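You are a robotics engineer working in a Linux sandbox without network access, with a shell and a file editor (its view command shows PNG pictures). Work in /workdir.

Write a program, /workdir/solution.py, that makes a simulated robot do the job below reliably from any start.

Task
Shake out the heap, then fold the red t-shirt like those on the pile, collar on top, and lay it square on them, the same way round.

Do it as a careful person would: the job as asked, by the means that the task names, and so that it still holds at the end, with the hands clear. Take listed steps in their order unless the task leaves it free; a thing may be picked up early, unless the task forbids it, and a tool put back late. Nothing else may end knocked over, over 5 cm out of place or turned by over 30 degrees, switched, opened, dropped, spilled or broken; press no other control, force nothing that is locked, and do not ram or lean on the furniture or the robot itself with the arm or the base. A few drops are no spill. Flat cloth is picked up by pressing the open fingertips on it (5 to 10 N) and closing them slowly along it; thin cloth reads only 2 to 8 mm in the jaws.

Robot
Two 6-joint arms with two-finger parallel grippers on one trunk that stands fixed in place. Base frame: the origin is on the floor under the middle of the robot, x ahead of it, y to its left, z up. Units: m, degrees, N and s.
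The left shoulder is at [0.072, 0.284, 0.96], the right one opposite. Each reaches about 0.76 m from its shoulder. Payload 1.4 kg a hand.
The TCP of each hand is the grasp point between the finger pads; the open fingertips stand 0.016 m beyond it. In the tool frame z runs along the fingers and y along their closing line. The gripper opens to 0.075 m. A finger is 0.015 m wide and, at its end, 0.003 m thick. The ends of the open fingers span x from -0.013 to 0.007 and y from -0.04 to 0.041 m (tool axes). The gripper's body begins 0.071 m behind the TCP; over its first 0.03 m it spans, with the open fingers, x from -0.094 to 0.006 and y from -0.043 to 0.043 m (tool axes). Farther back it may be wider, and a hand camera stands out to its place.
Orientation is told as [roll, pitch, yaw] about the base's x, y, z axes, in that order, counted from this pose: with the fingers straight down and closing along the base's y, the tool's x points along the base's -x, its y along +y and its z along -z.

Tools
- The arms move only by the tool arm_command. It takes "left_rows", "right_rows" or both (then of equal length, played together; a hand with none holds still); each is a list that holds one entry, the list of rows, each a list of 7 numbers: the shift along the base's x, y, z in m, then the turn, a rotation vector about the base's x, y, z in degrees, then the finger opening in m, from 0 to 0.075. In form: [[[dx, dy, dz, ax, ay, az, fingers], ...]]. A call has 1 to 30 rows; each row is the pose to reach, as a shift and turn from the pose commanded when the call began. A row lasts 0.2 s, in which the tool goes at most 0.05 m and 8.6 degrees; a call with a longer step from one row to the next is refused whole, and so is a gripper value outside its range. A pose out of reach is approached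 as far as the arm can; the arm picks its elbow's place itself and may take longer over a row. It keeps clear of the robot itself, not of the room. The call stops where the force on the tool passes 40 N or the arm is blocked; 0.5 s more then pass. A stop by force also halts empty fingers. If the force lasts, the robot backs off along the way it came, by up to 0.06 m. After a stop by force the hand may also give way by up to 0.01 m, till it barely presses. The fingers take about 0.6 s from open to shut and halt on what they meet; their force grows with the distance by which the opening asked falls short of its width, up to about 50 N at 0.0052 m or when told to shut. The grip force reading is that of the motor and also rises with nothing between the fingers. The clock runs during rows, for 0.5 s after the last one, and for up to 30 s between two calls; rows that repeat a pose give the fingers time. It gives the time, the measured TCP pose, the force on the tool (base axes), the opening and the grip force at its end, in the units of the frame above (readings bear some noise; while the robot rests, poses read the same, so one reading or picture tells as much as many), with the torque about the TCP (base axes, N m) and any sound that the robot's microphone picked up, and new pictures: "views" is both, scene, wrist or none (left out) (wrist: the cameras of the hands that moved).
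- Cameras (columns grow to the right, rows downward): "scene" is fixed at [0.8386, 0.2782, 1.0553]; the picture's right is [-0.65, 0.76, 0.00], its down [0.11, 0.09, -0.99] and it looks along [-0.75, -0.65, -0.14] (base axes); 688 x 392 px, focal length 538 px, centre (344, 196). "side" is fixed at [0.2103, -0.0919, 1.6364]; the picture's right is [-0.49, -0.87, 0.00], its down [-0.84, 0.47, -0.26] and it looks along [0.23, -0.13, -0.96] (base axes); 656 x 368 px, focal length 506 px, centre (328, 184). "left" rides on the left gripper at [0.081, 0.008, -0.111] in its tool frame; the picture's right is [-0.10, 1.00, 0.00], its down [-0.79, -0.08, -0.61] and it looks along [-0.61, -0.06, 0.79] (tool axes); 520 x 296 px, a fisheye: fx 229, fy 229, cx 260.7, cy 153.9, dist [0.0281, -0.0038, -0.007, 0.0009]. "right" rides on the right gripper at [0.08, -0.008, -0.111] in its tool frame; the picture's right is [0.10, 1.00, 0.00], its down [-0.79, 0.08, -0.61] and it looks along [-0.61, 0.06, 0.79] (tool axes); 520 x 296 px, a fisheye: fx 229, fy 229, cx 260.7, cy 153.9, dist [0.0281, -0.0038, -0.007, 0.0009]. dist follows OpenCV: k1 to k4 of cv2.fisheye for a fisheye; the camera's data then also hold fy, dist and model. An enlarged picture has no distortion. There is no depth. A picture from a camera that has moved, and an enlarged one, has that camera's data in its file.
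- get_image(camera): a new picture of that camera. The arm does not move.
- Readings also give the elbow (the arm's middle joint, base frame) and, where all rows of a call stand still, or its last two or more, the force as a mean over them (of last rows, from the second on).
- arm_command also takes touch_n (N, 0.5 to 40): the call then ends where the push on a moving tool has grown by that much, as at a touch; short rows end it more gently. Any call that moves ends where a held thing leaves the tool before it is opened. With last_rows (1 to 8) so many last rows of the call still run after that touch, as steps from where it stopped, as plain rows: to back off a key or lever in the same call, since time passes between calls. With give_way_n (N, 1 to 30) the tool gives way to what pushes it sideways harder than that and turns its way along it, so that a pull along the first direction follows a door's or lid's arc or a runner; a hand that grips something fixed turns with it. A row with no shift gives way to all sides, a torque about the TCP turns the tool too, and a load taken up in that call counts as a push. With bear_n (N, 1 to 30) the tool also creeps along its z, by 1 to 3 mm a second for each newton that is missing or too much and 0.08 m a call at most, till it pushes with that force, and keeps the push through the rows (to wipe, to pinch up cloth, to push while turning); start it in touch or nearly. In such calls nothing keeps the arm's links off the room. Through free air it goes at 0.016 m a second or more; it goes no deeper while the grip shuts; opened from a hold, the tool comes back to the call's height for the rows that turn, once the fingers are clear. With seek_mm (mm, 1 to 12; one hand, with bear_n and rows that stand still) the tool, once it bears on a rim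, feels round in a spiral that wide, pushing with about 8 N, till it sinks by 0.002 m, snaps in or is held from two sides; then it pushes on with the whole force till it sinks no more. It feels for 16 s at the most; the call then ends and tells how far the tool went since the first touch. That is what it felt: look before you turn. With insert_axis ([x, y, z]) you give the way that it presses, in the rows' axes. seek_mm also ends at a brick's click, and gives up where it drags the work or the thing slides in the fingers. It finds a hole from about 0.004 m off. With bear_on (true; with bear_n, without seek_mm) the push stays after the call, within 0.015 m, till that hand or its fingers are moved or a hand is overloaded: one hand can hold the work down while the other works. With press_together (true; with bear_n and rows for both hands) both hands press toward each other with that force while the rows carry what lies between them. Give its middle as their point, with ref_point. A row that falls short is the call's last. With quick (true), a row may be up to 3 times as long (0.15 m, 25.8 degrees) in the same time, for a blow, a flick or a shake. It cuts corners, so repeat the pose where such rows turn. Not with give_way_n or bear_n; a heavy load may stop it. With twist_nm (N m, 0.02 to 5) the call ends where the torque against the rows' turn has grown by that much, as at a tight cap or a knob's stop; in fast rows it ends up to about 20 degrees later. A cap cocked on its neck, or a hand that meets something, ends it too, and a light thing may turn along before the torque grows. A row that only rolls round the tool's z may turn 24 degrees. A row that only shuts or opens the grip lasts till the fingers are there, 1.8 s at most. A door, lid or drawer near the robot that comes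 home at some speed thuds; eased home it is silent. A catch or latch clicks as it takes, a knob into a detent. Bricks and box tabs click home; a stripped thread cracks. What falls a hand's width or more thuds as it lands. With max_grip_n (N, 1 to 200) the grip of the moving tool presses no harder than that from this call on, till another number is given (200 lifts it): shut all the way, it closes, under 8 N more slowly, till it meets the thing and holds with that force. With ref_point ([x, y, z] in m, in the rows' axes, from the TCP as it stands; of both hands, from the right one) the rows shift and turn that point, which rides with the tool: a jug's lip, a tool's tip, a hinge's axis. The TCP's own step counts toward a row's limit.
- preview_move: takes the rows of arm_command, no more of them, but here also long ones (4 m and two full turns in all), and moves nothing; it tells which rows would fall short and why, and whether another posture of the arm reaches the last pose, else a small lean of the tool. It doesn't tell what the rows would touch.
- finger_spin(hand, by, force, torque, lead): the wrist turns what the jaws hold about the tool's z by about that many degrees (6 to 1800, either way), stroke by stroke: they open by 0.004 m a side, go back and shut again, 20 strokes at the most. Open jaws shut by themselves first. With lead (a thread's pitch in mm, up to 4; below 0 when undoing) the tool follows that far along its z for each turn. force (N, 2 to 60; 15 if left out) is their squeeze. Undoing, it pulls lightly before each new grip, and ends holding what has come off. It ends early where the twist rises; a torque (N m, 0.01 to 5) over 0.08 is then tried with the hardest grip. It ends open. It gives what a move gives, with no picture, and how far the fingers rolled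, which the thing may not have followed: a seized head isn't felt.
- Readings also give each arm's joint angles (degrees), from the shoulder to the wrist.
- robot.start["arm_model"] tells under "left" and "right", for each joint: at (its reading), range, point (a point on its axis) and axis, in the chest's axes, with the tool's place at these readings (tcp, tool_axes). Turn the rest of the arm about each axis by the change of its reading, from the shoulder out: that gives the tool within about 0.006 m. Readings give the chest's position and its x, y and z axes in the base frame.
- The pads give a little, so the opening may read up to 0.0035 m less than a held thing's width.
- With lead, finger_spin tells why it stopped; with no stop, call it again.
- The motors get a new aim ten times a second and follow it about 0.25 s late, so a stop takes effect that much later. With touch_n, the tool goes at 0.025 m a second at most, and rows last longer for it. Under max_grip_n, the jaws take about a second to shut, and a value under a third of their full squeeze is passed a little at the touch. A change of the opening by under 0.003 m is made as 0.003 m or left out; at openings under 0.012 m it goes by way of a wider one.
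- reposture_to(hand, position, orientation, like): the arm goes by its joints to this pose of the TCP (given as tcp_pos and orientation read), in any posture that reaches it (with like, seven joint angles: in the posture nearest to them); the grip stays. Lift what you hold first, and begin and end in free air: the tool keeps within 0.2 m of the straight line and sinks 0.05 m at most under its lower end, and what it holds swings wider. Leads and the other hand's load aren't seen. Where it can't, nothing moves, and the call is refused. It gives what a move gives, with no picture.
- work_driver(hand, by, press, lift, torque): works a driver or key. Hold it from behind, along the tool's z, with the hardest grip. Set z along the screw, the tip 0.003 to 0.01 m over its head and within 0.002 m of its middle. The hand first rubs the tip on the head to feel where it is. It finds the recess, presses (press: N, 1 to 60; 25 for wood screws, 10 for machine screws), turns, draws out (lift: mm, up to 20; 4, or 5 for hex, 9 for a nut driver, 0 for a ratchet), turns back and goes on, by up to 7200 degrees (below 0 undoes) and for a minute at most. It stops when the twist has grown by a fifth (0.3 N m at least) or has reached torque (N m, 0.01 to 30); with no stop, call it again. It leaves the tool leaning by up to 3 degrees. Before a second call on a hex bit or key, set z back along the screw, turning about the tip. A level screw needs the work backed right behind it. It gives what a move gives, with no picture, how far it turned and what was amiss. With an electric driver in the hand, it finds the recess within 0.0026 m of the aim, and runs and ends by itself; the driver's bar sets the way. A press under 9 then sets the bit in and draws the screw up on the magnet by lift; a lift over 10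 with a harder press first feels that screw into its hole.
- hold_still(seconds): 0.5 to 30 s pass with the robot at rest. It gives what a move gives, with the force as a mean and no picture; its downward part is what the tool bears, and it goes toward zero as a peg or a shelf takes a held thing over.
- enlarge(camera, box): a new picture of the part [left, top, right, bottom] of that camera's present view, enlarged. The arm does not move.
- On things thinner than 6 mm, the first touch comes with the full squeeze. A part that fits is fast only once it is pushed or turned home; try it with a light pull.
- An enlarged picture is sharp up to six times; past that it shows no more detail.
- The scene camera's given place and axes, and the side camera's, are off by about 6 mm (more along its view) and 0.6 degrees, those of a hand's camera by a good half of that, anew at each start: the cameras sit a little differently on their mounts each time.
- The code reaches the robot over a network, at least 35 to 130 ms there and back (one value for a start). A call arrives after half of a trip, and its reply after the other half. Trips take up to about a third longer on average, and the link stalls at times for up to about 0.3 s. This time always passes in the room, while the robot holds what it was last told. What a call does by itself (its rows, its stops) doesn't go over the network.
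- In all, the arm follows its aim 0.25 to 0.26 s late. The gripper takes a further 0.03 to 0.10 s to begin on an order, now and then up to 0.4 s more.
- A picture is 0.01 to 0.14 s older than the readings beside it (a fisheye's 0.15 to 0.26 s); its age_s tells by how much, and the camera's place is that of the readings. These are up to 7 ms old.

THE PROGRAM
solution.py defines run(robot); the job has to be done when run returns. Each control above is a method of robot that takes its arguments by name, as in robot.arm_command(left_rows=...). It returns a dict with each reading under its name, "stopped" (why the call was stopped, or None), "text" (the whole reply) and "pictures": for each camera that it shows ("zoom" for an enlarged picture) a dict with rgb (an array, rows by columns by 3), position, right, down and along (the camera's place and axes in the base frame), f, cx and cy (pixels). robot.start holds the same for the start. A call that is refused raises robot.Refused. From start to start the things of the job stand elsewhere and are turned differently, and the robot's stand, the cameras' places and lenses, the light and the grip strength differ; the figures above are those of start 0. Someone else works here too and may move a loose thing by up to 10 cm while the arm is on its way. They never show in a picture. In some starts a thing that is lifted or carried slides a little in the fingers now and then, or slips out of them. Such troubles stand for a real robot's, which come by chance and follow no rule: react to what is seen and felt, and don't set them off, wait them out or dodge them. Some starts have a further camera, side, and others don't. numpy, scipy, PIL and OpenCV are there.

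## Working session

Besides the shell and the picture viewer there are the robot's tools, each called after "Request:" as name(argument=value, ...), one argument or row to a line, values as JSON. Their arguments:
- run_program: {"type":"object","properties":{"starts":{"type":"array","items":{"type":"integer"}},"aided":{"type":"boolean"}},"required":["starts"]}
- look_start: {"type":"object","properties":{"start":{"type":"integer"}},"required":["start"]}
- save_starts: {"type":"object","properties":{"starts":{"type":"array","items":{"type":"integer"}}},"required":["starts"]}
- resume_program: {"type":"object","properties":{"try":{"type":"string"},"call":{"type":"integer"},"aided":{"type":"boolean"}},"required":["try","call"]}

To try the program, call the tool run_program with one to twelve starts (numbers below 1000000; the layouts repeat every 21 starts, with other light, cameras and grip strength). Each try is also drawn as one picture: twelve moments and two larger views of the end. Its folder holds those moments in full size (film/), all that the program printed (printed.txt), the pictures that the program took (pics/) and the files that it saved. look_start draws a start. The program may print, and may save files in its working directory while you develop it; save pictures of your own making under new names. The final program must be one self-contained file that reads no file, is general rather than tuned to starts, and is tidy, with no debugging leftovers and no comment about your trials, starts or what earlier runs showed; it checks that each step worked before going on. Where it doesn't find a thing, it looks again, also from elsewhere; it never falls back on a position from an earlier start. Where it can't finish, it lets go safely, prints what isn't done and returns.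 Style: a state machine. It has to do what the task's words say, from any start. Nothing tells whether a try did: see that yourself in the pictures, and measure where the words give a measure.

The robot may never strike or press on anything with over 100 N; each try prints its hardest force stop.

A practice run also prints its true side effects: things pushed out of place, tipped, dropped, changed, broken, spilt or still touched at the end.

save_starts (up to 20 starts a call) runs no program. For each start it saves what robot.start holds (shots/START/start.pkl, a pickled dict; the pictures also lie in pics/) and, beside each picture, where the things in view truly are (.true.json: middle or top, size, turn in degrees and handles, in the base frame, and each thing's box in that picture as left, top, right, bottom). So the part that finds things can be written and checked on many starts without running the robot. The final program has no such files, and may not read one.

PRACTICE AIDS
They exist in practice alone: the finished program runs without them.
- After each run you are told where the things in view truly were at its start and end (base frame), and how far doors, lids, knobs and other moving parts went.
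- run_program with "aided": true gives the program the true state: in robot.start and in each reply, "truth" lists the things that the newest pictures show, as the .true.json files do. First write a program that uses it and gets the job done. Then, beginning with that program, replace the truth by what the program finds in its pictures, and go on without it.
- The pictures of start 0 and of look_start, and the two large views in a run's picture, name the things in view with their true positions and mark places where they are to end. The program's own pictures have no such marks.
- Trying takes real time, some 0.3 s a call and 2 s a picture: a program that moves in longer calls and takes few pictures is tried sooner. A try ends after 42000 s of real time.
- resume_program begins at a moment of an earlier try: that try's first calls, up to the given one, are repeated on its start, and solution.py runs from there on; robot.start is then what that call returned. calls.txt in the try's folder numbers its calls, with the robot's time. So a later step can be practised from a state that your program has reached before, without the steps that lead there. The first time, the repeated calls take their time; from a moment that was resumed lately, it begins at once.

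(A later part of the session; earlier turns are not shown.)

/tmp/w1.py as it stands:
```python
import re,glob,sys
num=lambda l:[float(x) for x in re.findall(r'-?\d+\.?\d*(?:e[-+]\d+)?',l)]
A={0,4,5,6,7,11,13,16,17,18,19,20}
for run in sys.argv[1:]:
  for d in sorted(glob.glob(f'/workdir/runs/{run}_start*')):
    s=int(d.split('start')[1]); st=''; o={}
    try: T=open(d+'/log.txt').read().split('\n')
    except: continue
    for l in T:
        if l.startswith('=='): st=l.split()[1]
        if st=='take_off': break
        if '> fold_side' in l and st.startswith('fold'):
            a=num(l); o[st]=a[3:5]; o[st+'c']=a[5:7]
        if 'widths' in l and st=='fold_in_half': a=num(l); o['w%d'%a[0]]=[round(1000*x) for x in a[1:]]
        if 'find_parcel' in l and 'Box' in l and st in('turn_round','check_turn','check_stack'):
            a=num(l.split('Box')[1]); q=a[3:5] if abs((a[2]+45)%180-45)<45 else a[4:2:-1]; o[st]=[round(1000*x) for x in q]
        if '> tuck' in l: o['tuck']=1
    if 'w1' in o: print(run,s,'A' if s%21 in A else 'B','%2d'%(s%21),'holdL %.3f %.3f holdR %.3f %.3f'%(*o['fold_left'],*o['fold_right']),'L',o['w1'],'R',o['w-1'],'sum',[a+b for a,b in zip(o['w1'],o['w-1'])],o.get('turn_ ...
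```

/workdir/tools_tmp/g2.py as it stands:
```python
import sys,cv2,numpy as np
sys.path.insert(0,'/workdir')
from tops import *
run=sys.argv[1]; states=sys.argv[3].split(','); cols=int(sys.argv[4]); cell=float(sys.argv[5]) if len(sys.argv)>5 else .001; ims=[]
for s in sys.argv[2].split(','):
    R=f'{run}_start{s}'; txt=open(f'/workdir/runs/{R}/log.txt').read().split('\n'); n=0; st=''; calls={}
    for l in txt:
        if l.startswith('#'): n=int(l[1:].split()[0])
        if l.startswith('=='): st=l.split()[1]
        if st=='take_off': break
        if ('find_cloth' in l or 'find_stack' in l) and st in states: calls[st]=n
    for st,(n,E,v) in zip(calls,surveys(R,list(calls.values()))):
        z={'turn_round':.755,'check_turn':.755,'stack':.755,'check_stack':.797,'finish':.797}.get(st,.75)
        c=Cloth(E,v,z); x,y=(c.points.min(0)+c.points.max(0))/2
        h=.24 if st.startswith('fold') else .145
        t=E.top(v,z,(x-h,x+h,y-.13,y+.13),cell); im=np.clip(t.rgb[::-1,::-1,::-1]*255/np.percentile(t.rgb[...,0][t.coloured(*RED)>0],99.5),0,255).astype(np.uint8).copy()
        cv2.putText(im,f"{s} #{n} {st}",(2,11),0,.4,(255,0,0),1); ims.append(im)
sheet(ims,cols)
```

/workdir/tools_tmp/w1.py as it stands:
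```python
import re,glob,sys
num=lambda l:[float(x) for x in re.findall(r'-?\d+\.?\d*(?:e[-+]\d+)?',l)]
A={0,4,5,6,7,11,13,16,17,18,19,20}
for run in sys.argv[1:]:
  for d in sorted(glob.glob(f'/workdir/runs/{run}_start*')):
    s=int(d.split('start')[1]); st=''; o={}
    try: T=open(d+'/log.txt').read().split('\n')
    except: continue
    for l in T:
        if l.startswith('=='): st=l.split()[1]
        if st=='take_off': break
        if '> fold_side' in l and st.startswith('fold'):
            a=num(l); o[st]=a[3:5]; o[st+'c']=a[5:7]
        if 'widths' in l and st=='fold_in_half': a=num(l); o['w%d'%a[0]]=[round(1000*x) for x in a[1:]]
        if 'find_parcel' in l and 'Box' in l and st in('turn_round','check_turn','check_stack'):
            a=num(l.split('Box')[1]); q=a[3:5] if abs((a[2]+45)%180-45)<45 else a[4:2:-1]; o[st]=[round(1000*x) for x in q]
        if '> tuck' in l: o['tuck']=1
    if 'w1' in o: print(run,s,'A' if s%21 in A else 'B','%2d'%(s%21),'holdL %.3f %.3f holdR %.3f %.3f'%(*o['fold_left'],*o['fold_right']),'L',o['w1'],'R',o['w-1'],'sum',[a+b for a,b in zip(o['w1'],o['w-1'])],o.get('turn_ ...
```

```bash
cd /workdir; timeout 300 python3 /tmp/w1.py 037 038 039 2>&1 | sed -e 's/holdL.*holdR//' | cut -c1-200; grep -c "==" runs/040_start228/log.txt; grep "^==" runs/040_start228/log.txt | tr '\n' ';' | cut -c1-1500; cat runs/040_start228/printed.txt | grep -v "^#\|^ " | head -30
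```

```text
037 190 B  1  0.309 0.226 L [80, 82, 83, 83, 82, 82] R [83, 85, 91, 94, 94, 94] sum [163, 167, 174, 177, 176, 176] [195, 172] [202, 176] [218, 204] 
037 191 B  2  0.303 0.221 L [80, 84, 86, 87, 87, 87] R [84, 86, 86, 88, 85, 87] sum [164, 170, 172, 175, 172, 174] [200, 171] [206, 180] [191, 187] 
037 192 B  3  0.317 0.227 L [87, 90, 91, 91, 89, 89] R [86, 90, 92, 92, 93, 94] sum [173, 180, 183, 183, 182, 183] [200, 176] [202, 183] [193, 194] 
037 197 B  8  0.312 0.225 L [84, 86, 87, 87, 85, 82] R [84, 89, 89, 91, 94, 96] sum [168, 175, 176, 178, 179, 178] [198, 175] [204, 183] [263, 211] 
037 198 B  9  0.314 0.230 L [85, 91, 92, 92, 92, 94] R [85, 88, 88, 84, 83, 83] sum [170, 179, 180, 176, 175, 177] [199, 179] [206, 178] [192, 180] 
037 199 B 10  0.307 0.214 L [91, 94, 96, 94, 91, 89] R [95, 98, 100, 100, 98, 97] sum [186, 192, 196, 194, 189, 186] [200, 188] [206, 193] [237, 214] 
037 201 B 12  0.312 0.228 L [89, 90, 91, 89, 88, 89] R [87, 86, 81, 76, 82, 83] sum [176, 176, 172, 165, 170, 172] [201, 170] [207, 181] [201, 189] 
037 203 B 14  0.325 0.189 L [74, 81, 84, 85, 87, 90] R [80, 79, 82, 83, 82, 81] sum [154, 160, 166, 168, 169, 171] [194, 163] [205, 165] [205, 177] 
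037 204 B 15  0.317 0.226 L [84, 88, 89, 90, 90, 90] R [85, 85, 87, 88, 89, 89] sum [169, 173, 176, 178, 179, 179] [197, 172] [201, 174] [203, 188] 
037 211 B  1  0.313 0.230 L [76, 85, 88, 91, 92, 94] R [82, 83, 84, 85, 84, 85] sum [158, 168, 172, 176, 176, 179] [199, 172] [204, 172] [198, 179] 
037 219 B  9  0.319 0.233 L [80, 85, 87, 87, 87, 87] R [86, 88, 89, 90, 89, 88] sum [166, 173, 176, 177, 176, 175] [199, 172] [201, 176] [206, 194] 
037 222 B 12  0.316 0.225 L [85, 91, 94, 95, 95, 95] R [82, 82, 80, 78, 84, 98] sum [167, 173, 174, 173, 179, 193] [206, 178] [213, 179] [168, 188] 
038 224 B 14  0.311 0.223 L [82, 83, 84, 82, 79, 78] R [80, 85, 94, 95, 96, 99] sum [162, 168, 178, 177, 175, 177] [218, 177] [227, 174] [203, 174] 
038 225 B 15  0.318 0.227 L [85, 90, 94, 95, 94, 92] R [84, 85, 86, 85, 78, 76] sum [169, 175, 180, 180, 172, 168] [199, 168] [206, 178] [203, 174] 
038 232 B  1  0.312 0.227 L [82, 84, 84, 84, 83, 83] R [82, 86, 86, 85, 83, 83] sum [164, 170, 170, 169, 166, 166] [198, 174] [200, 170] [200, 178] 
038 233 B  2  0.312 0.232 L [86, 84, 84, 83, 82, 80] R [90, 91, 91, 91, 90, 91] sum [176, 175, 175, 174, 172, 171] [202, 175] [210, 172] [209, 180] 
038 234 B  3  0.333 0.190 L [90, 93, 93, 92, 91, 90] R [81, 87, 90, 92, 96, 100] sum [171, 180, 183, 184, 187, 190] [203, 184] [212, 182] [203, 185] 
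038 239 B  8  0.314 0.230 L [81, 86, 89, 89, 91, 92] R [78, 77, 77, 78, 79, 79] sum [159, 163, 166, 167, 170, 171] [204, 166] [214, 169] [200, 166] 
038 240 B  9  0.311 0.228 L [89, 89, 89, 89, 88, 86] R [90, 93, 93, 90, 89, 87] sum [179, 182, 182, 179, 177, 173] [200, 175] [207, 172] [204, 178] 
038 241 B 10  0.310 0.228 L [89, 92, 92, 91, 88, 85] R [90, 99, 105, 102, 97, 90] sum [179, 191, 197, 193, 185, 175] [204, 174] [208, 184] [207, 186] 
038 243 B 12  0.310 0.229 L [92, 92, 90, 85, 84, 84] R [97, 100, 100, 99, 98, 99] sum [189, 192, 190, 184, 182, 183] [198, 190] [206, 181] [204, 191] 
038 245 B 14  0.324 0.228 L [81, 81, 83, 83, 83, 83] R [79, 87, 93, 95, 97, 99] sum [160, 168, 176, 178, 180, 182] [216, 176] [222, 175] [198, 169] 
038 246 B 15  0.316 0.229 L [83, 90, 93, 95, 94, 93] R [81, 81, 80, 80, 76, 75] sum [164, 171, 173, 175, 170, 168] [198, 166] [205, 179] [202, 178] 
038 254 B  2  0.310 0.219 L [84, 88, 90, 92, 94, 96] R [82, 82, 82, 80, 78, 78] sum [166, 170, 172, 172, 172, 174] [201, 169] [208, 174] [201, 173] 
039 231 A  0  0.313 0.212 L [80, 82, 83, 84, 83, 83] R [75, 84, 91, 94, 97, 99] sum [155, 166, 174, 178, 180, 182] [207, 176] [217, 176] [202, 177] 
039 235 A  4  0.322 0.179 L [90, 92, 91, 91, 89, 88] R [86, 93, 98, 99, 102, 108] sum [176, 185, 189, 190, 191, 196] [189, 202] [198, 195] [200, 200] 
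039 236 A  5  0.337 0.177 L [83, 87, 91, 95, 97, 97] R [87, 93, 95, 93, 91, 93] sum [170, 180, 186, 188, 188, 190] [206, 184] [216, 182] [198, 178] 
039 237 A  6  0.306 0.178 L [93, 94, 94, 93, 94, 94] R [95, 95, 96, 95, 94, 96] sum [188, 189, 190, 188, 188, 190] [198, 195] [205, 189] [207, 191] 
039 238 A  7  0.323 0.177 L [88, 91, 91, 91, 85, 80] R [88, 93, 97, 101, 99, 102] sum [176, 184, 188, 192, 184, 182] [207, 188] [217, 182] [203, 190] tuck
039 242 A 11  0.315 0.189 L [86, 88, 90, 90, 89, 87] R [83, 91, 93, 95, 95, 97] sum [169, 179, 183, 185, 184, 184] [210, 200] [217, 196] [196, 193] 
039 244 A 13  0.322 0.153 L [95, 98, 98, 100, 100, 96] R [92, 93, 93, 92, 91, 94] sum [187, 191, 191, 192, 191, 190] [202, 186] [209, 192] [202, 197] 
039 248 A 17  0.326 0.163 L [90, 91, 90, 87, 84, 80] R [95, 98, 101, 101, 100, 105] sum [185, 189, 191, 188, 184, 185] [200, 190] [205, 185] [206, 193] 
039 249 A 18  0.278 0.184 L [93, 95, 95, 92, 86, 80] R [90, 87, 82, 77, 75, 75] sum [183, 182, 177, 169, 161, 155] [174, 166] None None 
039 250 A 19  0.308 0.222 L [76, 83, 85, 85, 84, 84] R [81, 85, 86, 86, 87, 87] sum [157, 168, 171, 171, 171, 171] [197, 165] [204, 166] [205, 168] 
039 251 A 20  0.310 0.187 L [97, 97, 96, 97, 97, 96] R [95, 99, 99, 98, 96, 97] sum [192, 196, 195, 195, 193, 193] [203, 194] [205, 187] [204, 185] 
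039 266 B 14  0.310 0.240 L [71, 75, 78, 80, 80, 83] R [78, 83, 87, 87, 85, 84] sum [149, 158, 165, 167, 165, 167] [209, 162] [214, 172] [196, 170] 
42
== find_table call 0 t 0 min 0;== park_tray call 1 t 6 min 0;== park_tray call 5 t 23 min 1;== park_tray call 9 t 42 min 5;== inspect_shirt call 10 t 46 min 6;== inspect_shirt call 23 t 79 min 22;== inspect_shirt call 33 t 108 min 29;== inspect_shirt call 42 t 139 min 37;== inspect_shirt call 49 t 158 min 41;== inspect_shirt call 56 t 181 min 44;== inspect_shirt call 67 t 217 min 54;== inspect_shirt call 77 t 248 min 62;== inspect_shirt call 86 t 275 min 70;== inspect_shirt call 96 t 307 min 78;== inspect_shirt call 106 t 338 min 87;== inspect_shirt call 111 t 355 min 90;== inspect_shirt call 116 t 376 min 94;== inspect_shirt call 122 t 397 min 96;== inspect_shirt call 127 t 416 min 99;== inspect_shirt call 132 t 433 min 101;== inspect_shirt call 142 t 469 min 108;== inspect_shirt call 152 t 501 min 113;== inspect_shirt call 161 t 528 min 116;== fold_left call 163 t 533 min 116;== fold_right call 171 t 561 min 120;== fold_in_half call 179 t 592 min 124;== turn_round call 186 t 615 min 128;== check_turn call 192 t 639 min 131;== fetch_pile call 193 t 643 min 132;== fetch_pile call 198 t 657 min 132;== fetch_pile call 201 t 672 min 133;== fetch_pile call 204 t 685 min 133;== stack call 205 t 690 min 134;== check_stack call 213 t 716 min 140;== return_pile call 215 t 719 min 141;== return_pile call 219 t 732 min 143;== return_pile call 223 t 747 min 145;== return_pile call 228 t 767 min 147;== return_pile call 232 t 783 min 149;== return_pile call 236 t 800 min 151;== return_pil
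```

```bash
cd /workdir; cat runs/040_start228/printed.txt | cut -c1-200 | head -30; grep -n "^==\|  > \|rouble\|meet" runs/040_start228/log.txt | cut -c1-170 | sed -n 8,110p
```

```text
42:== inspect_shirt call 23 t 79 min 22
61:== inspect_shirt call 33 t 108 min 29
80:== inspect_shirt call 42 t 139 min 37
88:#46 t154.1 110s | l [0.679 0.097 0.756] F[ 6 -2  0] w2.3 g60 | r [0.406 0.026 0.759] F[-6 -6  2] w2.1 g60  right hand out of reach, approached as far as the arm can: r
89:inspect_shirt: right hand out of reach, approached as far as the arm can: row 9 (row 9: the arm would meet the other arm; short by 0.008 m and 0.0 degrees)
90:#47 t155.7 47s | l [0.66  0.103 0.762] F[ 7 -2 -1] w30.4 g0 | r [0.402 0.023 0.762] F[-1  0 -2] w30.2 g0  right hand out of reach, approached as far as the arm can: ro
91:freeing the hands: right hand out of reach, approached as far as the arm can: row 4 (row 4: the arm would meet the other arm; short by 0.009 m and 0.0 degrees)
92:#48 t157.1 36s | l [0.65  0.107 0.788] F[ 8 -3 -1] w30.4 g0 | r [0.403 0.021 0.769] F[ 3  3 -1] w30.2 g0  right hand out of reach, approached as far as the arm can: ro
93:freeing the hands: right hand out of reach, approached as far as the arm can: row 4 (row 4: the arm would meet the other arm; short by 0.016 m and 0.0 degrees)
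94:#49 t158.5 4s | l [0.642 0.108 0.814] F[ 8 -2 -1] w30.4 g0 | r [0.401 0.021 0.779] F[ 0  0 -1] w30.2 g0  right hand out of reach, approached as far as the arm can: row
95:freeing the hands: right hand out of reach, approached as far as the arm can: row 4 (row 4: the arm would meet the other arm; short by 0.017 m and 0.0 degrees)
96:== inspect_shirt call 49 t 158 min 41
108:== inspect_shirt call 56 t 181 min 44
128:== inspect_shirt call 67 t 217 min 54
147:== inspect_shirt call 77 t 248 min 62
165:== inspect_shirt call 86 t 275 min 70
184:== inspect_shirt call 96 t 307 min 78
203:== inspect_shirt call 106 t 338 min 87
213:== inspect_shirt call 111 t 355 min 90
223:== inspect_shirt call 116 t 376 min 94
234:== inspect_shirt call 122 t 397 min 96
244:== inspect_shirt call 127 t 416 min 99
254:== inspect_shirt call 132 t 433 min 101
273:== inspect_shirt call 142 t 469 min 108
292:== inspect_shirt call 152 t 501 min 113
310:== inspect_shirt call 161 t 528 min 116
315:== fold_left call 163 t 533 min 116
318:  > fold_side . . Frame([ 0.4   -0.004 -1.376]) left {'left': array([0.28 , 0.187]), 'right': array([0.019, 0.144])}
328:== fold_right call 171 t 561 min 120
331:  > fold_side . . Frame([ 0.395  0.015 -2.481]) right {'right': array([0.282, 0.162]), 'left': array([0.023, 0.144])}
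341:== fold_in_half call 179 t 592 min 124
347:  > fold_hem_to_collar . . Frame([ 0.395 -0.003 -2.91 ]) 0.395
356:== turn_round call 186 t 615 min 128
360:  > swing_round . . Box([ 0.523 -0.006 -3.32 ] [0.212 0.171]) 0.365
367:== check_turn call 192 t 639 min 131
371:== fetch_pile call 193 t 643 min 132
377:  > tow . [-0.06   0.006] [ 0.709 -0.605  0.881] [ 0.505 -0.561 -3.849]
380:== fetch_pile call 198 t 657 min 132
384:  > tow . [-0.004  0.04 ] [ 0.53  -0.561 -2.875] [ 0.496 -0.344 -0.118]
387:== fetch_pile call 201 t 672 min 133
391:  > tow . [-0.011  0.038] [ 0.506 -0.355  1.824] [ 0.471 -0.216  0.436]
394:== fetch_pile call 204 t 685 min 133
398:== stack call 205 t 690 min 134
402:  > lay_on_pile . . Box([   0.558    0.024 -175.498] [0.218 0.174]) Box([ 0.474 -0.229  0.869] [0.2  0.17])
415:== check_stack call 213 t 716 min 140
421:== return_pile call 215 t 719 min 141
425:  > push . [ -0.014   0.085 -90.    180.     -0.012] [ 0.473 -0.228  0.68 ] [ 0.497 -0.401 21.764]
429:== return_pile call 219 t 732 min 143
433:  > push . [  0.045   0.085 -90.      0.      0.001] [ 0.497 -0.371 27.71 ] [ 0.516 -0.426  9.547]
437:== return_pile call 223 t 747 min 145
441:  > push . [ -0.01    0.085 -90.      0.      0.019] [ 0.506 -0.404  5.245] [ 0.548 -0.601  9.255]
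446:== return_pile call 228 t 767 min 147
450:  > push . [  0.004   0.085 -90.      0.      0.004] [ 0.538 -0.555  5.387] [ 0.546 -0.629  1.613]
454:== return_pile call 232 t 783 min 149
458:  > push . [-0.1    0.002 -0.     0.    -0.008] [ 0.539 -0.595 -2.569] [ 0.705 -0.606 -0.435]
462:== return_pile call 236 t 800 min 151
466:  > push . [-0.1   -0.027  0.     0.     0.006] [ 0.671 -0.624 -9.628] [ 0.714 -0.623  0.466]
470:== return_pile call 240 t 814 min 152
474:  > push . [-0.1   -0.027  0.     0.     0.006] [  0.675  -0.619 -12.288] [ 0.718 -0.619 -2.269]
478:== return_pile call 244 t 828 min 153
```

```bash
cd /workdir; cat src/p2_arms.py; python3 /tmp/g2.py 040 228 inspect_shirt 6 2>&1 | tail -2
```

```text
def leaning(hand, p, yaw=0., lean=0., roll=0.):
    """The pose at p, within reach, whose lean and roll are nearest to the wished ones."""
    p = np.array(p, float)
    rolls = np.linspace(roll, 0, 1 + int(abs(roll) / 8))
    for _, t, r in sorted((abs(t - lean) + abs(r - roll) / 2, t, r) for t in range(-30, 111, 2) for r in rolls):
        R = tool(yaw, t, r)
        if slack(hand, p, R) > 4 and (p[2] > TRUNK_TOP or trunk_gap(p, R) > 0):
            return p, R
    raise Trouble(f'the {hand} hand cannot reach {np.round(p, 2)}')


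# ------------------------------------------------------------------ motion

class Arms:
    """Keeps the commanded poses and sends rows to the robot."""

    def __init__(self, robot, joint_errors):
        self.robot, self.reply, self.joint_errors = robot, robot.start, joint_errors
        self.aim = {h: read_pose(self.reply, h) for h in HANDS}
        self.opening = {h: self.width(h) if self.width(h) > 0.015 else 0. for h in HANDS}
        self.in_step, self.deeper, self.least_gap = True, {h: 0. for h in HANDS}, -0.005

    def width(self, hand):
        return min(self.reply[hand + '_gripper_width'], 0.075)

    def holds(self, hand, thickness=0.):
        return self.opening[hand] == 0 and self.width(hand) > max(thickness, 0.0008)

    def lag(self, hand):
        """How far the hand has stayed off its commanded place."""
        return read_pose(self.reply, hand)[0] - self.aim[hand][0]

    def command_for(self, hand, p, R):
        """The pose to command for the hand to come to this one in spite of its joints' errors."""
        p, R = within_reach(hand, np.array(p, float), R, 0.15)
        joints = inverse(hand, p, R)
        if joints is not None:
            error = misplacement(hand, joints, self.joint_errors[hand])[1] * [1, 1, 0.5]
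            p = p - np.minimum(error, [max(trunk_gap(p, R), 0), np.inf, np.inf])
        return p, R

    def path(self, *hands):
        return Path(self, hands or HANDS)

    def play(self, rows, views=None, **options):
        count = len(next(iter(rows.values())))
        for first in range(0, count, 30):
            part = {h: r[first:first + 30] for h, r in rows.items()}
            arguments = {h + '_rows': [[[*map(float, p - self.aim[h][0]), *map(float, to_rotvec(R @ self.aim[h][1].T)),
                                         float(opening)] for p, R, opening in r]] for h, r in part.items()}
            if views and first + 30 >= count:
                arguments['views'] = views
            try:
                self.reply = self.robot.arm_command(**arguments, **options)
            except self.robot.Refused as refusal:
                raise Trouble(f'a move was refused: {refusal}')
            short = next((line for line in self.reply['text'].splitlines() if 'out of reach' in line), None)
            cut = self.reply['stopped'] or short
            for h, r in part.items():
                self.aim[h] = read_pose(self.reply, h) if cut else r[-1][:2]
                self.opening[h] = r[-1][2] if not cut else self.width(h) if self.width(h) > 0.015 else 0.
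            if cut:
                self.in_step &= not short
                self.least_gap += 0.025 * ('other arm' in cut)
                raise Trouble(cut)
        return self.reply

    def get_in_step(self):
        """After a move fell short, the commanded poses are known only roughly: set them anew."""
        if not self.in_step:
            for hand, (p, R) in self.aim.items():
                angles = Rotation.from_matrix(R @ DOWN).as_euler('xyz', degrees=True)
                try:
                    self.reply = self.robot.reposture_to(hand=hand, position=p.tolist(), orientation=angles.tolist(),
                                                         like=self.reply[hand + '_joint angles'])
                except self.robot.Refused:
                    self.aim[hand] = read_pose(self.reply, hand)
            self.in_step = True


class Path:
    """Rows for one or both hands, put together stretch by stretch."""

    def __init__(self, arms, hands):
        self.arms, self.rows = arms, {h: [] for h in hands}
        self.at, self.opening = dict(arms.aim), dict(arms.opening)

    @staticmethod
    def _between(hand, start, goal, count, by_joints):
        """Poses along the straight line or, if so wished or that leaves the reach, along the joints' way."""
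        steps = np.arange(1, count + 1) / count
        turn = to_rotvec(goal[1] @ start[1].T)
        line = [within_reach(hand, start[0] + (goal[0] - start[0]) * s, from_rotvec(turn * s) @ start[1]) for s in steps]
        a, b = inverse(hand, *start), inverse(hand, *goal)
        if a is None or b is None or not by_joints and all(slack(hand, *pose) > 0.4 for pose in line):
            return line
        return [forward(hand, a + (b - a) * s) for s in steps]

    def _move(self, goals, step=0.047, turn=8.3, rows=1, by_joints=False, opening=None):
        """Move the given hands together, in as few rows as the step and turn per row allow."""
        goals = {h: within_reach(h, *goal, 0.15) for h, goal in goals.items()}
        while True:
            poses = {h: self._between(h, self.at[h], g, rows, by_joints) for h, g in goals.items()}
            need = max([max(np.linalg.norm(b[0] - a[0]) / step, np.linalg.norm(to_rotvec(b[1] @ a[1].T)) / turn)
                        for h in poses for a, b in zip([self.at[h]] + poses[h], poses[h])], default=0)
            if need <= 1 or rows > 90:
                break
            rows = max(rows + 1, int(rows * need))
        for h in self.rows:
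            begin = self.opening[h]
            if h in goals:
                self.at[h] = goals[h]
                self.opening[h] = begin if opening is None else opening
            widths = np.linspace(begin, self.opening[h], rows + 1)[1:]
            self.rows[h] += [(*pose, w) for pose, w in zip(poses.get(h, [self.at[h]] * rows), widths)]
        return self

    def to(self, goals, **how):
        return self._move({h: self.arms.command_for(h, *goal) for h, goal in goals.items()}, **how)

    def each_by(self, shifts, **how):
        return self._move({h: (self.at[h][0] + shift, self.at[h][1]) for h, shift in shifts.items()}, **how)

    def by(self, shift, hands=None, **how):
        return self.each_by({h: shift for h in hands or self.rows}, **how)

    def wait(self, rows=1):
        return self._move({}, rows=rows)

    def fingers(self, opening, hands=None):
        """Set the opening for the rows that follow."""
        self.opening.update({h: opening for h in hands or self.rows})
        return self

    def run(self, **options):
        rows, self.rows = self.rows, {h: [] for h in self.rows}
        try:
            return self.arms.play(rows, **options)
        finally:
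            self.at, self.opening = dict(self.arms.aim), dict(self.arms.opening)
```

View /workdir/view/a.jpg

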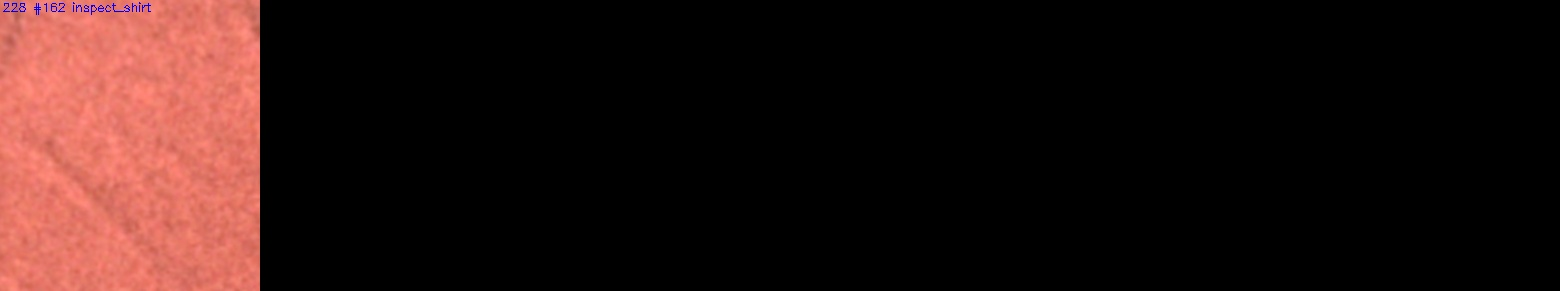

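```bash
cd /workdir; sed -n 80,107p runs/040_start228/log.txt | cut -c1-190; sed -n 184,256p runs/040_start228/log.txt | grep -v "^ *offset\|^#" | cut -c1-200; grep -n "def arms_gap" -A22 src/p1_geom.py
```

```text
== inspect_shirt call 42 t 139 min 37
#43 t143.0 10s | l [0.374 0.352 1.206] F[-2 -1 -3] w0.0 g45 | r [ 0.35  -0.031  1.333] F[ 1  0 -1] w0.0 g46 
    find_cloth . . -> area 0.107 len 0.436 hem 0.53
  >> shake_by_ends . ([0.691 0.109], [0.363 0.035])
#44 t147.8 10s | l [0.672 0.102 0.805] F[-5  1  0] w35.1 g0 | r [0.402 0.02  0.807] F[-4 -5  1] w35.1 g0 
    offset left [0.685 0.096 0.742] [-0.001 -0.002]
    offset right [0.407 0.033 0.742] [ 0.006 -0.   ]
#45 t150.2 18s | l [0.678 0.098 0.756] F[-7  2  4] w35.1 g0 | r [0.408 0.025 0.758] F[-3 -3  4] w35.1 g0 
#46 t154.1 110s | l [0.679 0.097 0.756] F[ 6 -2  0] w2.3 g60 | r [0.406 0.026 0.759] F[-6 -6  2] w2.1 g60  right hand out of reach, approached as far as the arm can: row 9 (row 9: the arm wo
inspect_shirt: right hand out of reach, approached as far as the arm can: row 9 (row 9: the arm would meet the other arm; short by 0.008 m and 0.0 degrees)
#47 t155.7 47s | l [0.66  0.103 0.762] F[ 7 -2 -1] w30.4 g0 | r [0.402 0.023 0.762] F[-1  0 -2] w30.2 g0  right hand out of reach, approached as far as the arm can: row 4 (row 4: the arm wou
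freeing the hands: right hand out of reach, approached as far as the arm can: row 4 (row 4: the arm would meet the other arm; short by 0.009 m and 0.0 degrees)
#48 t157.1 36s | l [0.65  0.107 0.788] F[ 8 -3 -1] w30.4 g0 | r [0.403 0.021 0.769] F[ 3  3 -1] w30.2 g0  right hand out of reach, approached as far as the arm can: row 4 (row 4: the arm wou
freeing the hands: right hand out of reach, approached as far as the arm can: row 4 (row 4: the arm would meet the other arm; short by 0.016 m and 0.0 degrees)
#49 t158.5 4s | l [0.642 0.108 0.814] F[ 8 -2 -1] w30.4 g0 | r [0.401 0.021 0.779] F[ 0  0 -1] w30.2 g0  right hand out of reach, approached as far as the arm can: row 4 (row 4: the arm woul
freeing the hands: right hand out of reach, approached as far as the arm can: row 4 (row 4: the arm would meet the other arm; short by 0.017 m and 0.0 degrees)
== inspect_shirt call 49 t 158 min 41
#50 t162.7 12s | l [0.373 0.35  1.21 ] F[1 0 1] w0.0 g46 | r [ 0.381 -0.059  1.344] F[2 1 3] w0.0 g46 
    find_cloth . . -> area 0.106 len 0.430 hem 0.46
  >> shake_by_ends . ([0.371 0.025], [ 0.699 -0.167])
  >> move_to_middle .
#51 t167.5 13s | l [0.373 0.35  1.21 ] F[1 0 1] w0.0 g46 | r [0.384 0.029 0.819] F[-1  0  1] w35.1 g0 
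    offset right [0.382 0.032 0.742] [ 0.004 -0.004]
#52 t169.8 12s | l [0.373 0.35  1.21 ] F[1 0 0] w0.0 g46 | r [0.387 0.027 0.762] F[0 0 1] w35.1 g0 
#53 t172.8 37s | l [0.373 0.35  1.21 ] F[2 1 0] w0.0 g46 | r [0.383 0.022 0.786] F[ 0  1 -2] w0.0 g46 
#54 t175.3 11s | l [0.373 0.35  1.21 ] F[1 0 0] w0.0 g46 | r [0.393 0.026 0.76 ] F[-1 -1  2] w45.0 g0 
#55 t178.3 51s | l [0.373 0.35  1.21 ] F[1 0 1] w0.0 g46 | r [0.388 0.021 0.785] F[-1  0 -2] w1.8 g60 
#56 t180.9 42s | l [0.373 0.35  1.21 ] F[1 1 2] w0.0 g46 | r [0.494 0.044 0.858] F[5 5 0] w29.9 g0 
== inspect_shirt call 96 t 307 min 78
    find_cloth . . -> area 0.102 len 0.316 hem 0.59
  >> shake_by_ends . ([0.711 0.199], [ 0.483 -0.107])
    held stretch 0.280 half_span 0.208 [26, 59]
    held shake half_span 0.208 [26, 59]
    held stretch 0.280 half_span 0.213 [26, 59]
    held lay_away 0.740 half_span 0.213 [26, 59]
== inspect_shirt call 106 t 338 min 87
    find_cloth . . -> area 0.081 len 0.286 hem 0.42
  >> shake_by_ends . ([0.705 0.159], [0.509 0.075])
  >> move_to_middle .
== inspect_shirt call 111 t 355 min 90
    find_cloth . . -> area 0.081 len 0.288 hem 0.47
  >> shake_by_ends .
  >> move_to_middle .
== inspect_shirt call 116 t 376 min 94
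    find_cloth . . -> area 0.081 len 0.292 hem 0.45
  >> shake_by_ends .
  >> move_to_middle .
== inspect_shirt call 122 t 397 min 96
    find_cloth . . -> area 0.070 len 0.302 hem 0.00
  >> shake_by_ends .
  >> move_to_middle .
== inspect_shirt call 127 t 416 min 99
    find_cloth . . -> area 0.075 len 0.290 hem 0.48
  >> shake_by_ends .
  >> move_to_middle .
== inspect_shirt call 132 t 433 min 101
    find_cloth . . -> area 0.070 len 0.284 hem 0.55
170:def arms_gap(poses):
171-    """Roughly the clearance between the two arms in these poses."""
172-    def points(hand, p, R):
173-        q = inverse(hand, p, R)
174-        turn = rz(-SIDE[hand] * q[0])
175-        shoulder = BASE[hand] + turn @ [0.02, 0, 0]
176-        elbow, forearm = shoulder + turn @ ry(q[1]) @ [0, 0, UPPER_ARM], turn @ ry(q[1] + q[2] - 90)
177-        bend, wrist = elbow + forearm @ [FOREARM, 0, FOREARM_RISE], p - R @ WRIST_TO_TCP
178-        links = ((shoulder, elbow), (elbow + forearm @ [0.05, 0, FOREARM_RISE], bend), (bend, wrist), (wrist, p),
179-                 (p - 0.11 * R[:, 2], p + R @ TCP_TO_CAMERA))
180-        return np.vstack([np.linspace(*link, 9) for link in links])
181-
182-    left, right = (points(h, *poses[h]) for h in HANDS)
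183-    radii = np.repeat([0.06, 0.047, 0.061, 0.02, 0.012], 9)
184-    return (np.linalg.norm(left[:, None] - right, axis=-1) - radii - radii[:, None]).min()
185-
186-
187-def read_pose(reply, hand):
188-    turn = Rotation.from_euler('xyz', reply[hand + '_orientation'], degrees=True)
189-    return np.array(reply[hand + '_tcp_pos']), turn.as_matrix() @ DOWN
```

```bash
cd /workdir; python3 tops.py -c 6 -p 0.003 040_start228:10,24,34,43,50,57,68,78,87,97,107,112,117,123,128,133,143,153 2>&1 | tail -3; ls -la view/a.jpg; grep -n "^==\|>>\|find_cloth\|lay_away" runs/040_start228/log.txt | sed -n 5,90p | cut -c1-110
```

```text
-rw-r--r-- 1 agent agent 265947 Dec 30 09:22 view/a.jpg
20:== inspect_shirt call 10 t 46 min 6
22:    find_cloth . . -> area 0.031 len 0.204 hem 0.45
23:  >> shake_by_ends .
41:    held lay_away 0.690 half_span 0.176 [-89, -44]
42:== inspect_shirt call 23 t 79 min 22
44:    find_cloth . . -> area 0.071 len 0.276 hem 0.70
46:  >> shake_by_hem . ([0.419 0.041], [ 0.519 -0.193])
61:== inspect_shirt call 33 t 108 min 29
63:    find_cloth . . -> area 0.079 len 0.374 hem 0.86
65:  >> shake_by_ends . ([0.685 0.091], [ 0.661 -0.113])
79:    held lay_away 0.740 half_span 0.111 [-8, 27]
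80:== inspect_shirt call 42 t 139 min 37
82:    find_cloth . . -> area 0.107 len 0.436 hem 0.53
83:  >> shake_by_ends . ([0.691 0.109], [0.363 0.035])
96:== inspect_shirt call 49 t 158 min 41
98:    find_cloth . . -> area 0.106 len 0.430 hem 0.46
99:  >> shake_by_ends . ([0.371 0.025], [ 0.699 -0.167])
100:  >> move_to_middle .
108:== inspect_shirt call 56 t 181 min 44
110:    find_cloth . . -> area 0.101 len 0.398 hem 0.59
111:  >> shake_by_ends .
127:    held lay_away 0.690 half_span 0.248 [-47, -20]
128:== inspect_shirt call 67 t 217 min 54
130:    find_cloth . . -> area 0.069 len 0.224 hem 0.54
131:  >> shake_by_ends . ([0.495 0.085], [ 0.711 -0.223])
146:    held lay_away 0.740 half_span 0.213 [-57, -24]
147:== inspect_shirt call 77 t 248 min 62
149:    find_cloth . . -> area 0.104 len 0.308 hem 0.65
151:  >> shake_by_hem . ([0.465 0.149], [ 0.535 -0.153])
165:== inspect_shirt call 86 t 275 min 70
167:    find_cloth . . -> area 0.111 len 0.410 hem 0.58
168:  >> shake_by_ends . ([0.697 0.153], [ 0.647 -0.203])
183:    held lay_away 0.740 half_span 0.200 [-6, 16]
184:== inspect_shirt call 96 t 307 min 78
186:    find_cloth . . -> area 0.102 len 0.316 hem 0.59
187:  >> shake_by_ends . ([0.711 0.199], [ 0.483 -0.107])
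202:    held lay_away 0.740 half_span 0.213 [26, 59]
203:== inspect_shirt call 106 t 338 min 87
205:    find_cloth . . -> area 0.081 len 0.286 hem 0.42
206:  >> shake_by_ends . ([0.705 0.159], [0.509 0.075])
207:  >> move_to_middle .
213:== inspect_shirt call 111 t 355 min 90
215:    find_cloth . . -> area 0.081 len 0.288 hem 0.47
216:  >> shake_by_ends .
217:  >> move_to_middle .
223:== inspect_shirt call 116 t 376 min 94
225:    find_cloth . . -> area 0.081 len 0.292 hem 0.45
226:  >> shake_by_ends .
227:  >> move_to_middle .
234:== inspect_shirt call 122 t 397 min 96
236:    find_cloth . . -> area 0.070 len 0.302 hem 0.00
237:  >> shake_by_ends .
238:  >> move_to_middle .
244:== inspect_shirt call 127 t 416 min 99
246:    find_cloth . . -> area 0.075 len 0.290 hem 0.48
247:  >> shake_by_ends .
248:  >> move_to_middle .
254:== inspect_shirt call 132 t 433 min 101
256:    find_cloth . . -> area 0.070 len 0.284 hem 0.55
257:  >> shake_by_ends .
272:    held lay_away 0.690 half_span 0.243 [-19, -2]
273:== inspect_shirt call 142 t 469 min 108
275:    find_cloth . . -> area 0.106 len 0.362 hem 0.49
276:  >> shake_by_ends . ([0.371 0.075], [ 0.703 -0.225])
291:    held lay_away 0.740 half_span 0.238 [-78, -35]
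292:== inspect_shirt call 152 t 501 min 113
294:    find_cloth . . -> area 0.101 len 0.318 hem 0.89
296:  >> shake_by_hem . ([0.475 0.143], [ 0.507 -0.157])
310:== inspect_shirt call 161 t 528 min 116
312:    find_cloth . . -> area 0.130 len 0.420 hem 0.89
315:== fold_left call 163 t 533 min 116
317:    find_cloth . . -> area 0.130 len 0.422 hem 0.89
328:== fold_right call 171 t 561 min 120
330:    find_cloth . . -> area 0.099 len 0.424 hem 0.88
341:== fold_in_half call 179 t 592 min 124
343:    find_cloth . . -> area 0.064 len 0.426 hem 0.00
356:== turn_round call 186 t 615 min 128
358:    find_cloth . . -> area 0.036 len 0.226 hem 0.00
367:== check_turn call 192 t 639 min 131
369:    find_cloth . . -> area 0.038 len 0.240 hem 0.00
371:== fetch_pile call 193 t 643 min 132
380:== fetch_pile call 198 t 657 min 132
387:== fetch_pile call 201 t 672 min 133
394:== fetch_pile call 204 t 685 min 133
398:== stack call 205 t 690 min 134
400:    find_cloth . . -> area 0.038 len 0.240 hem 0.00
```

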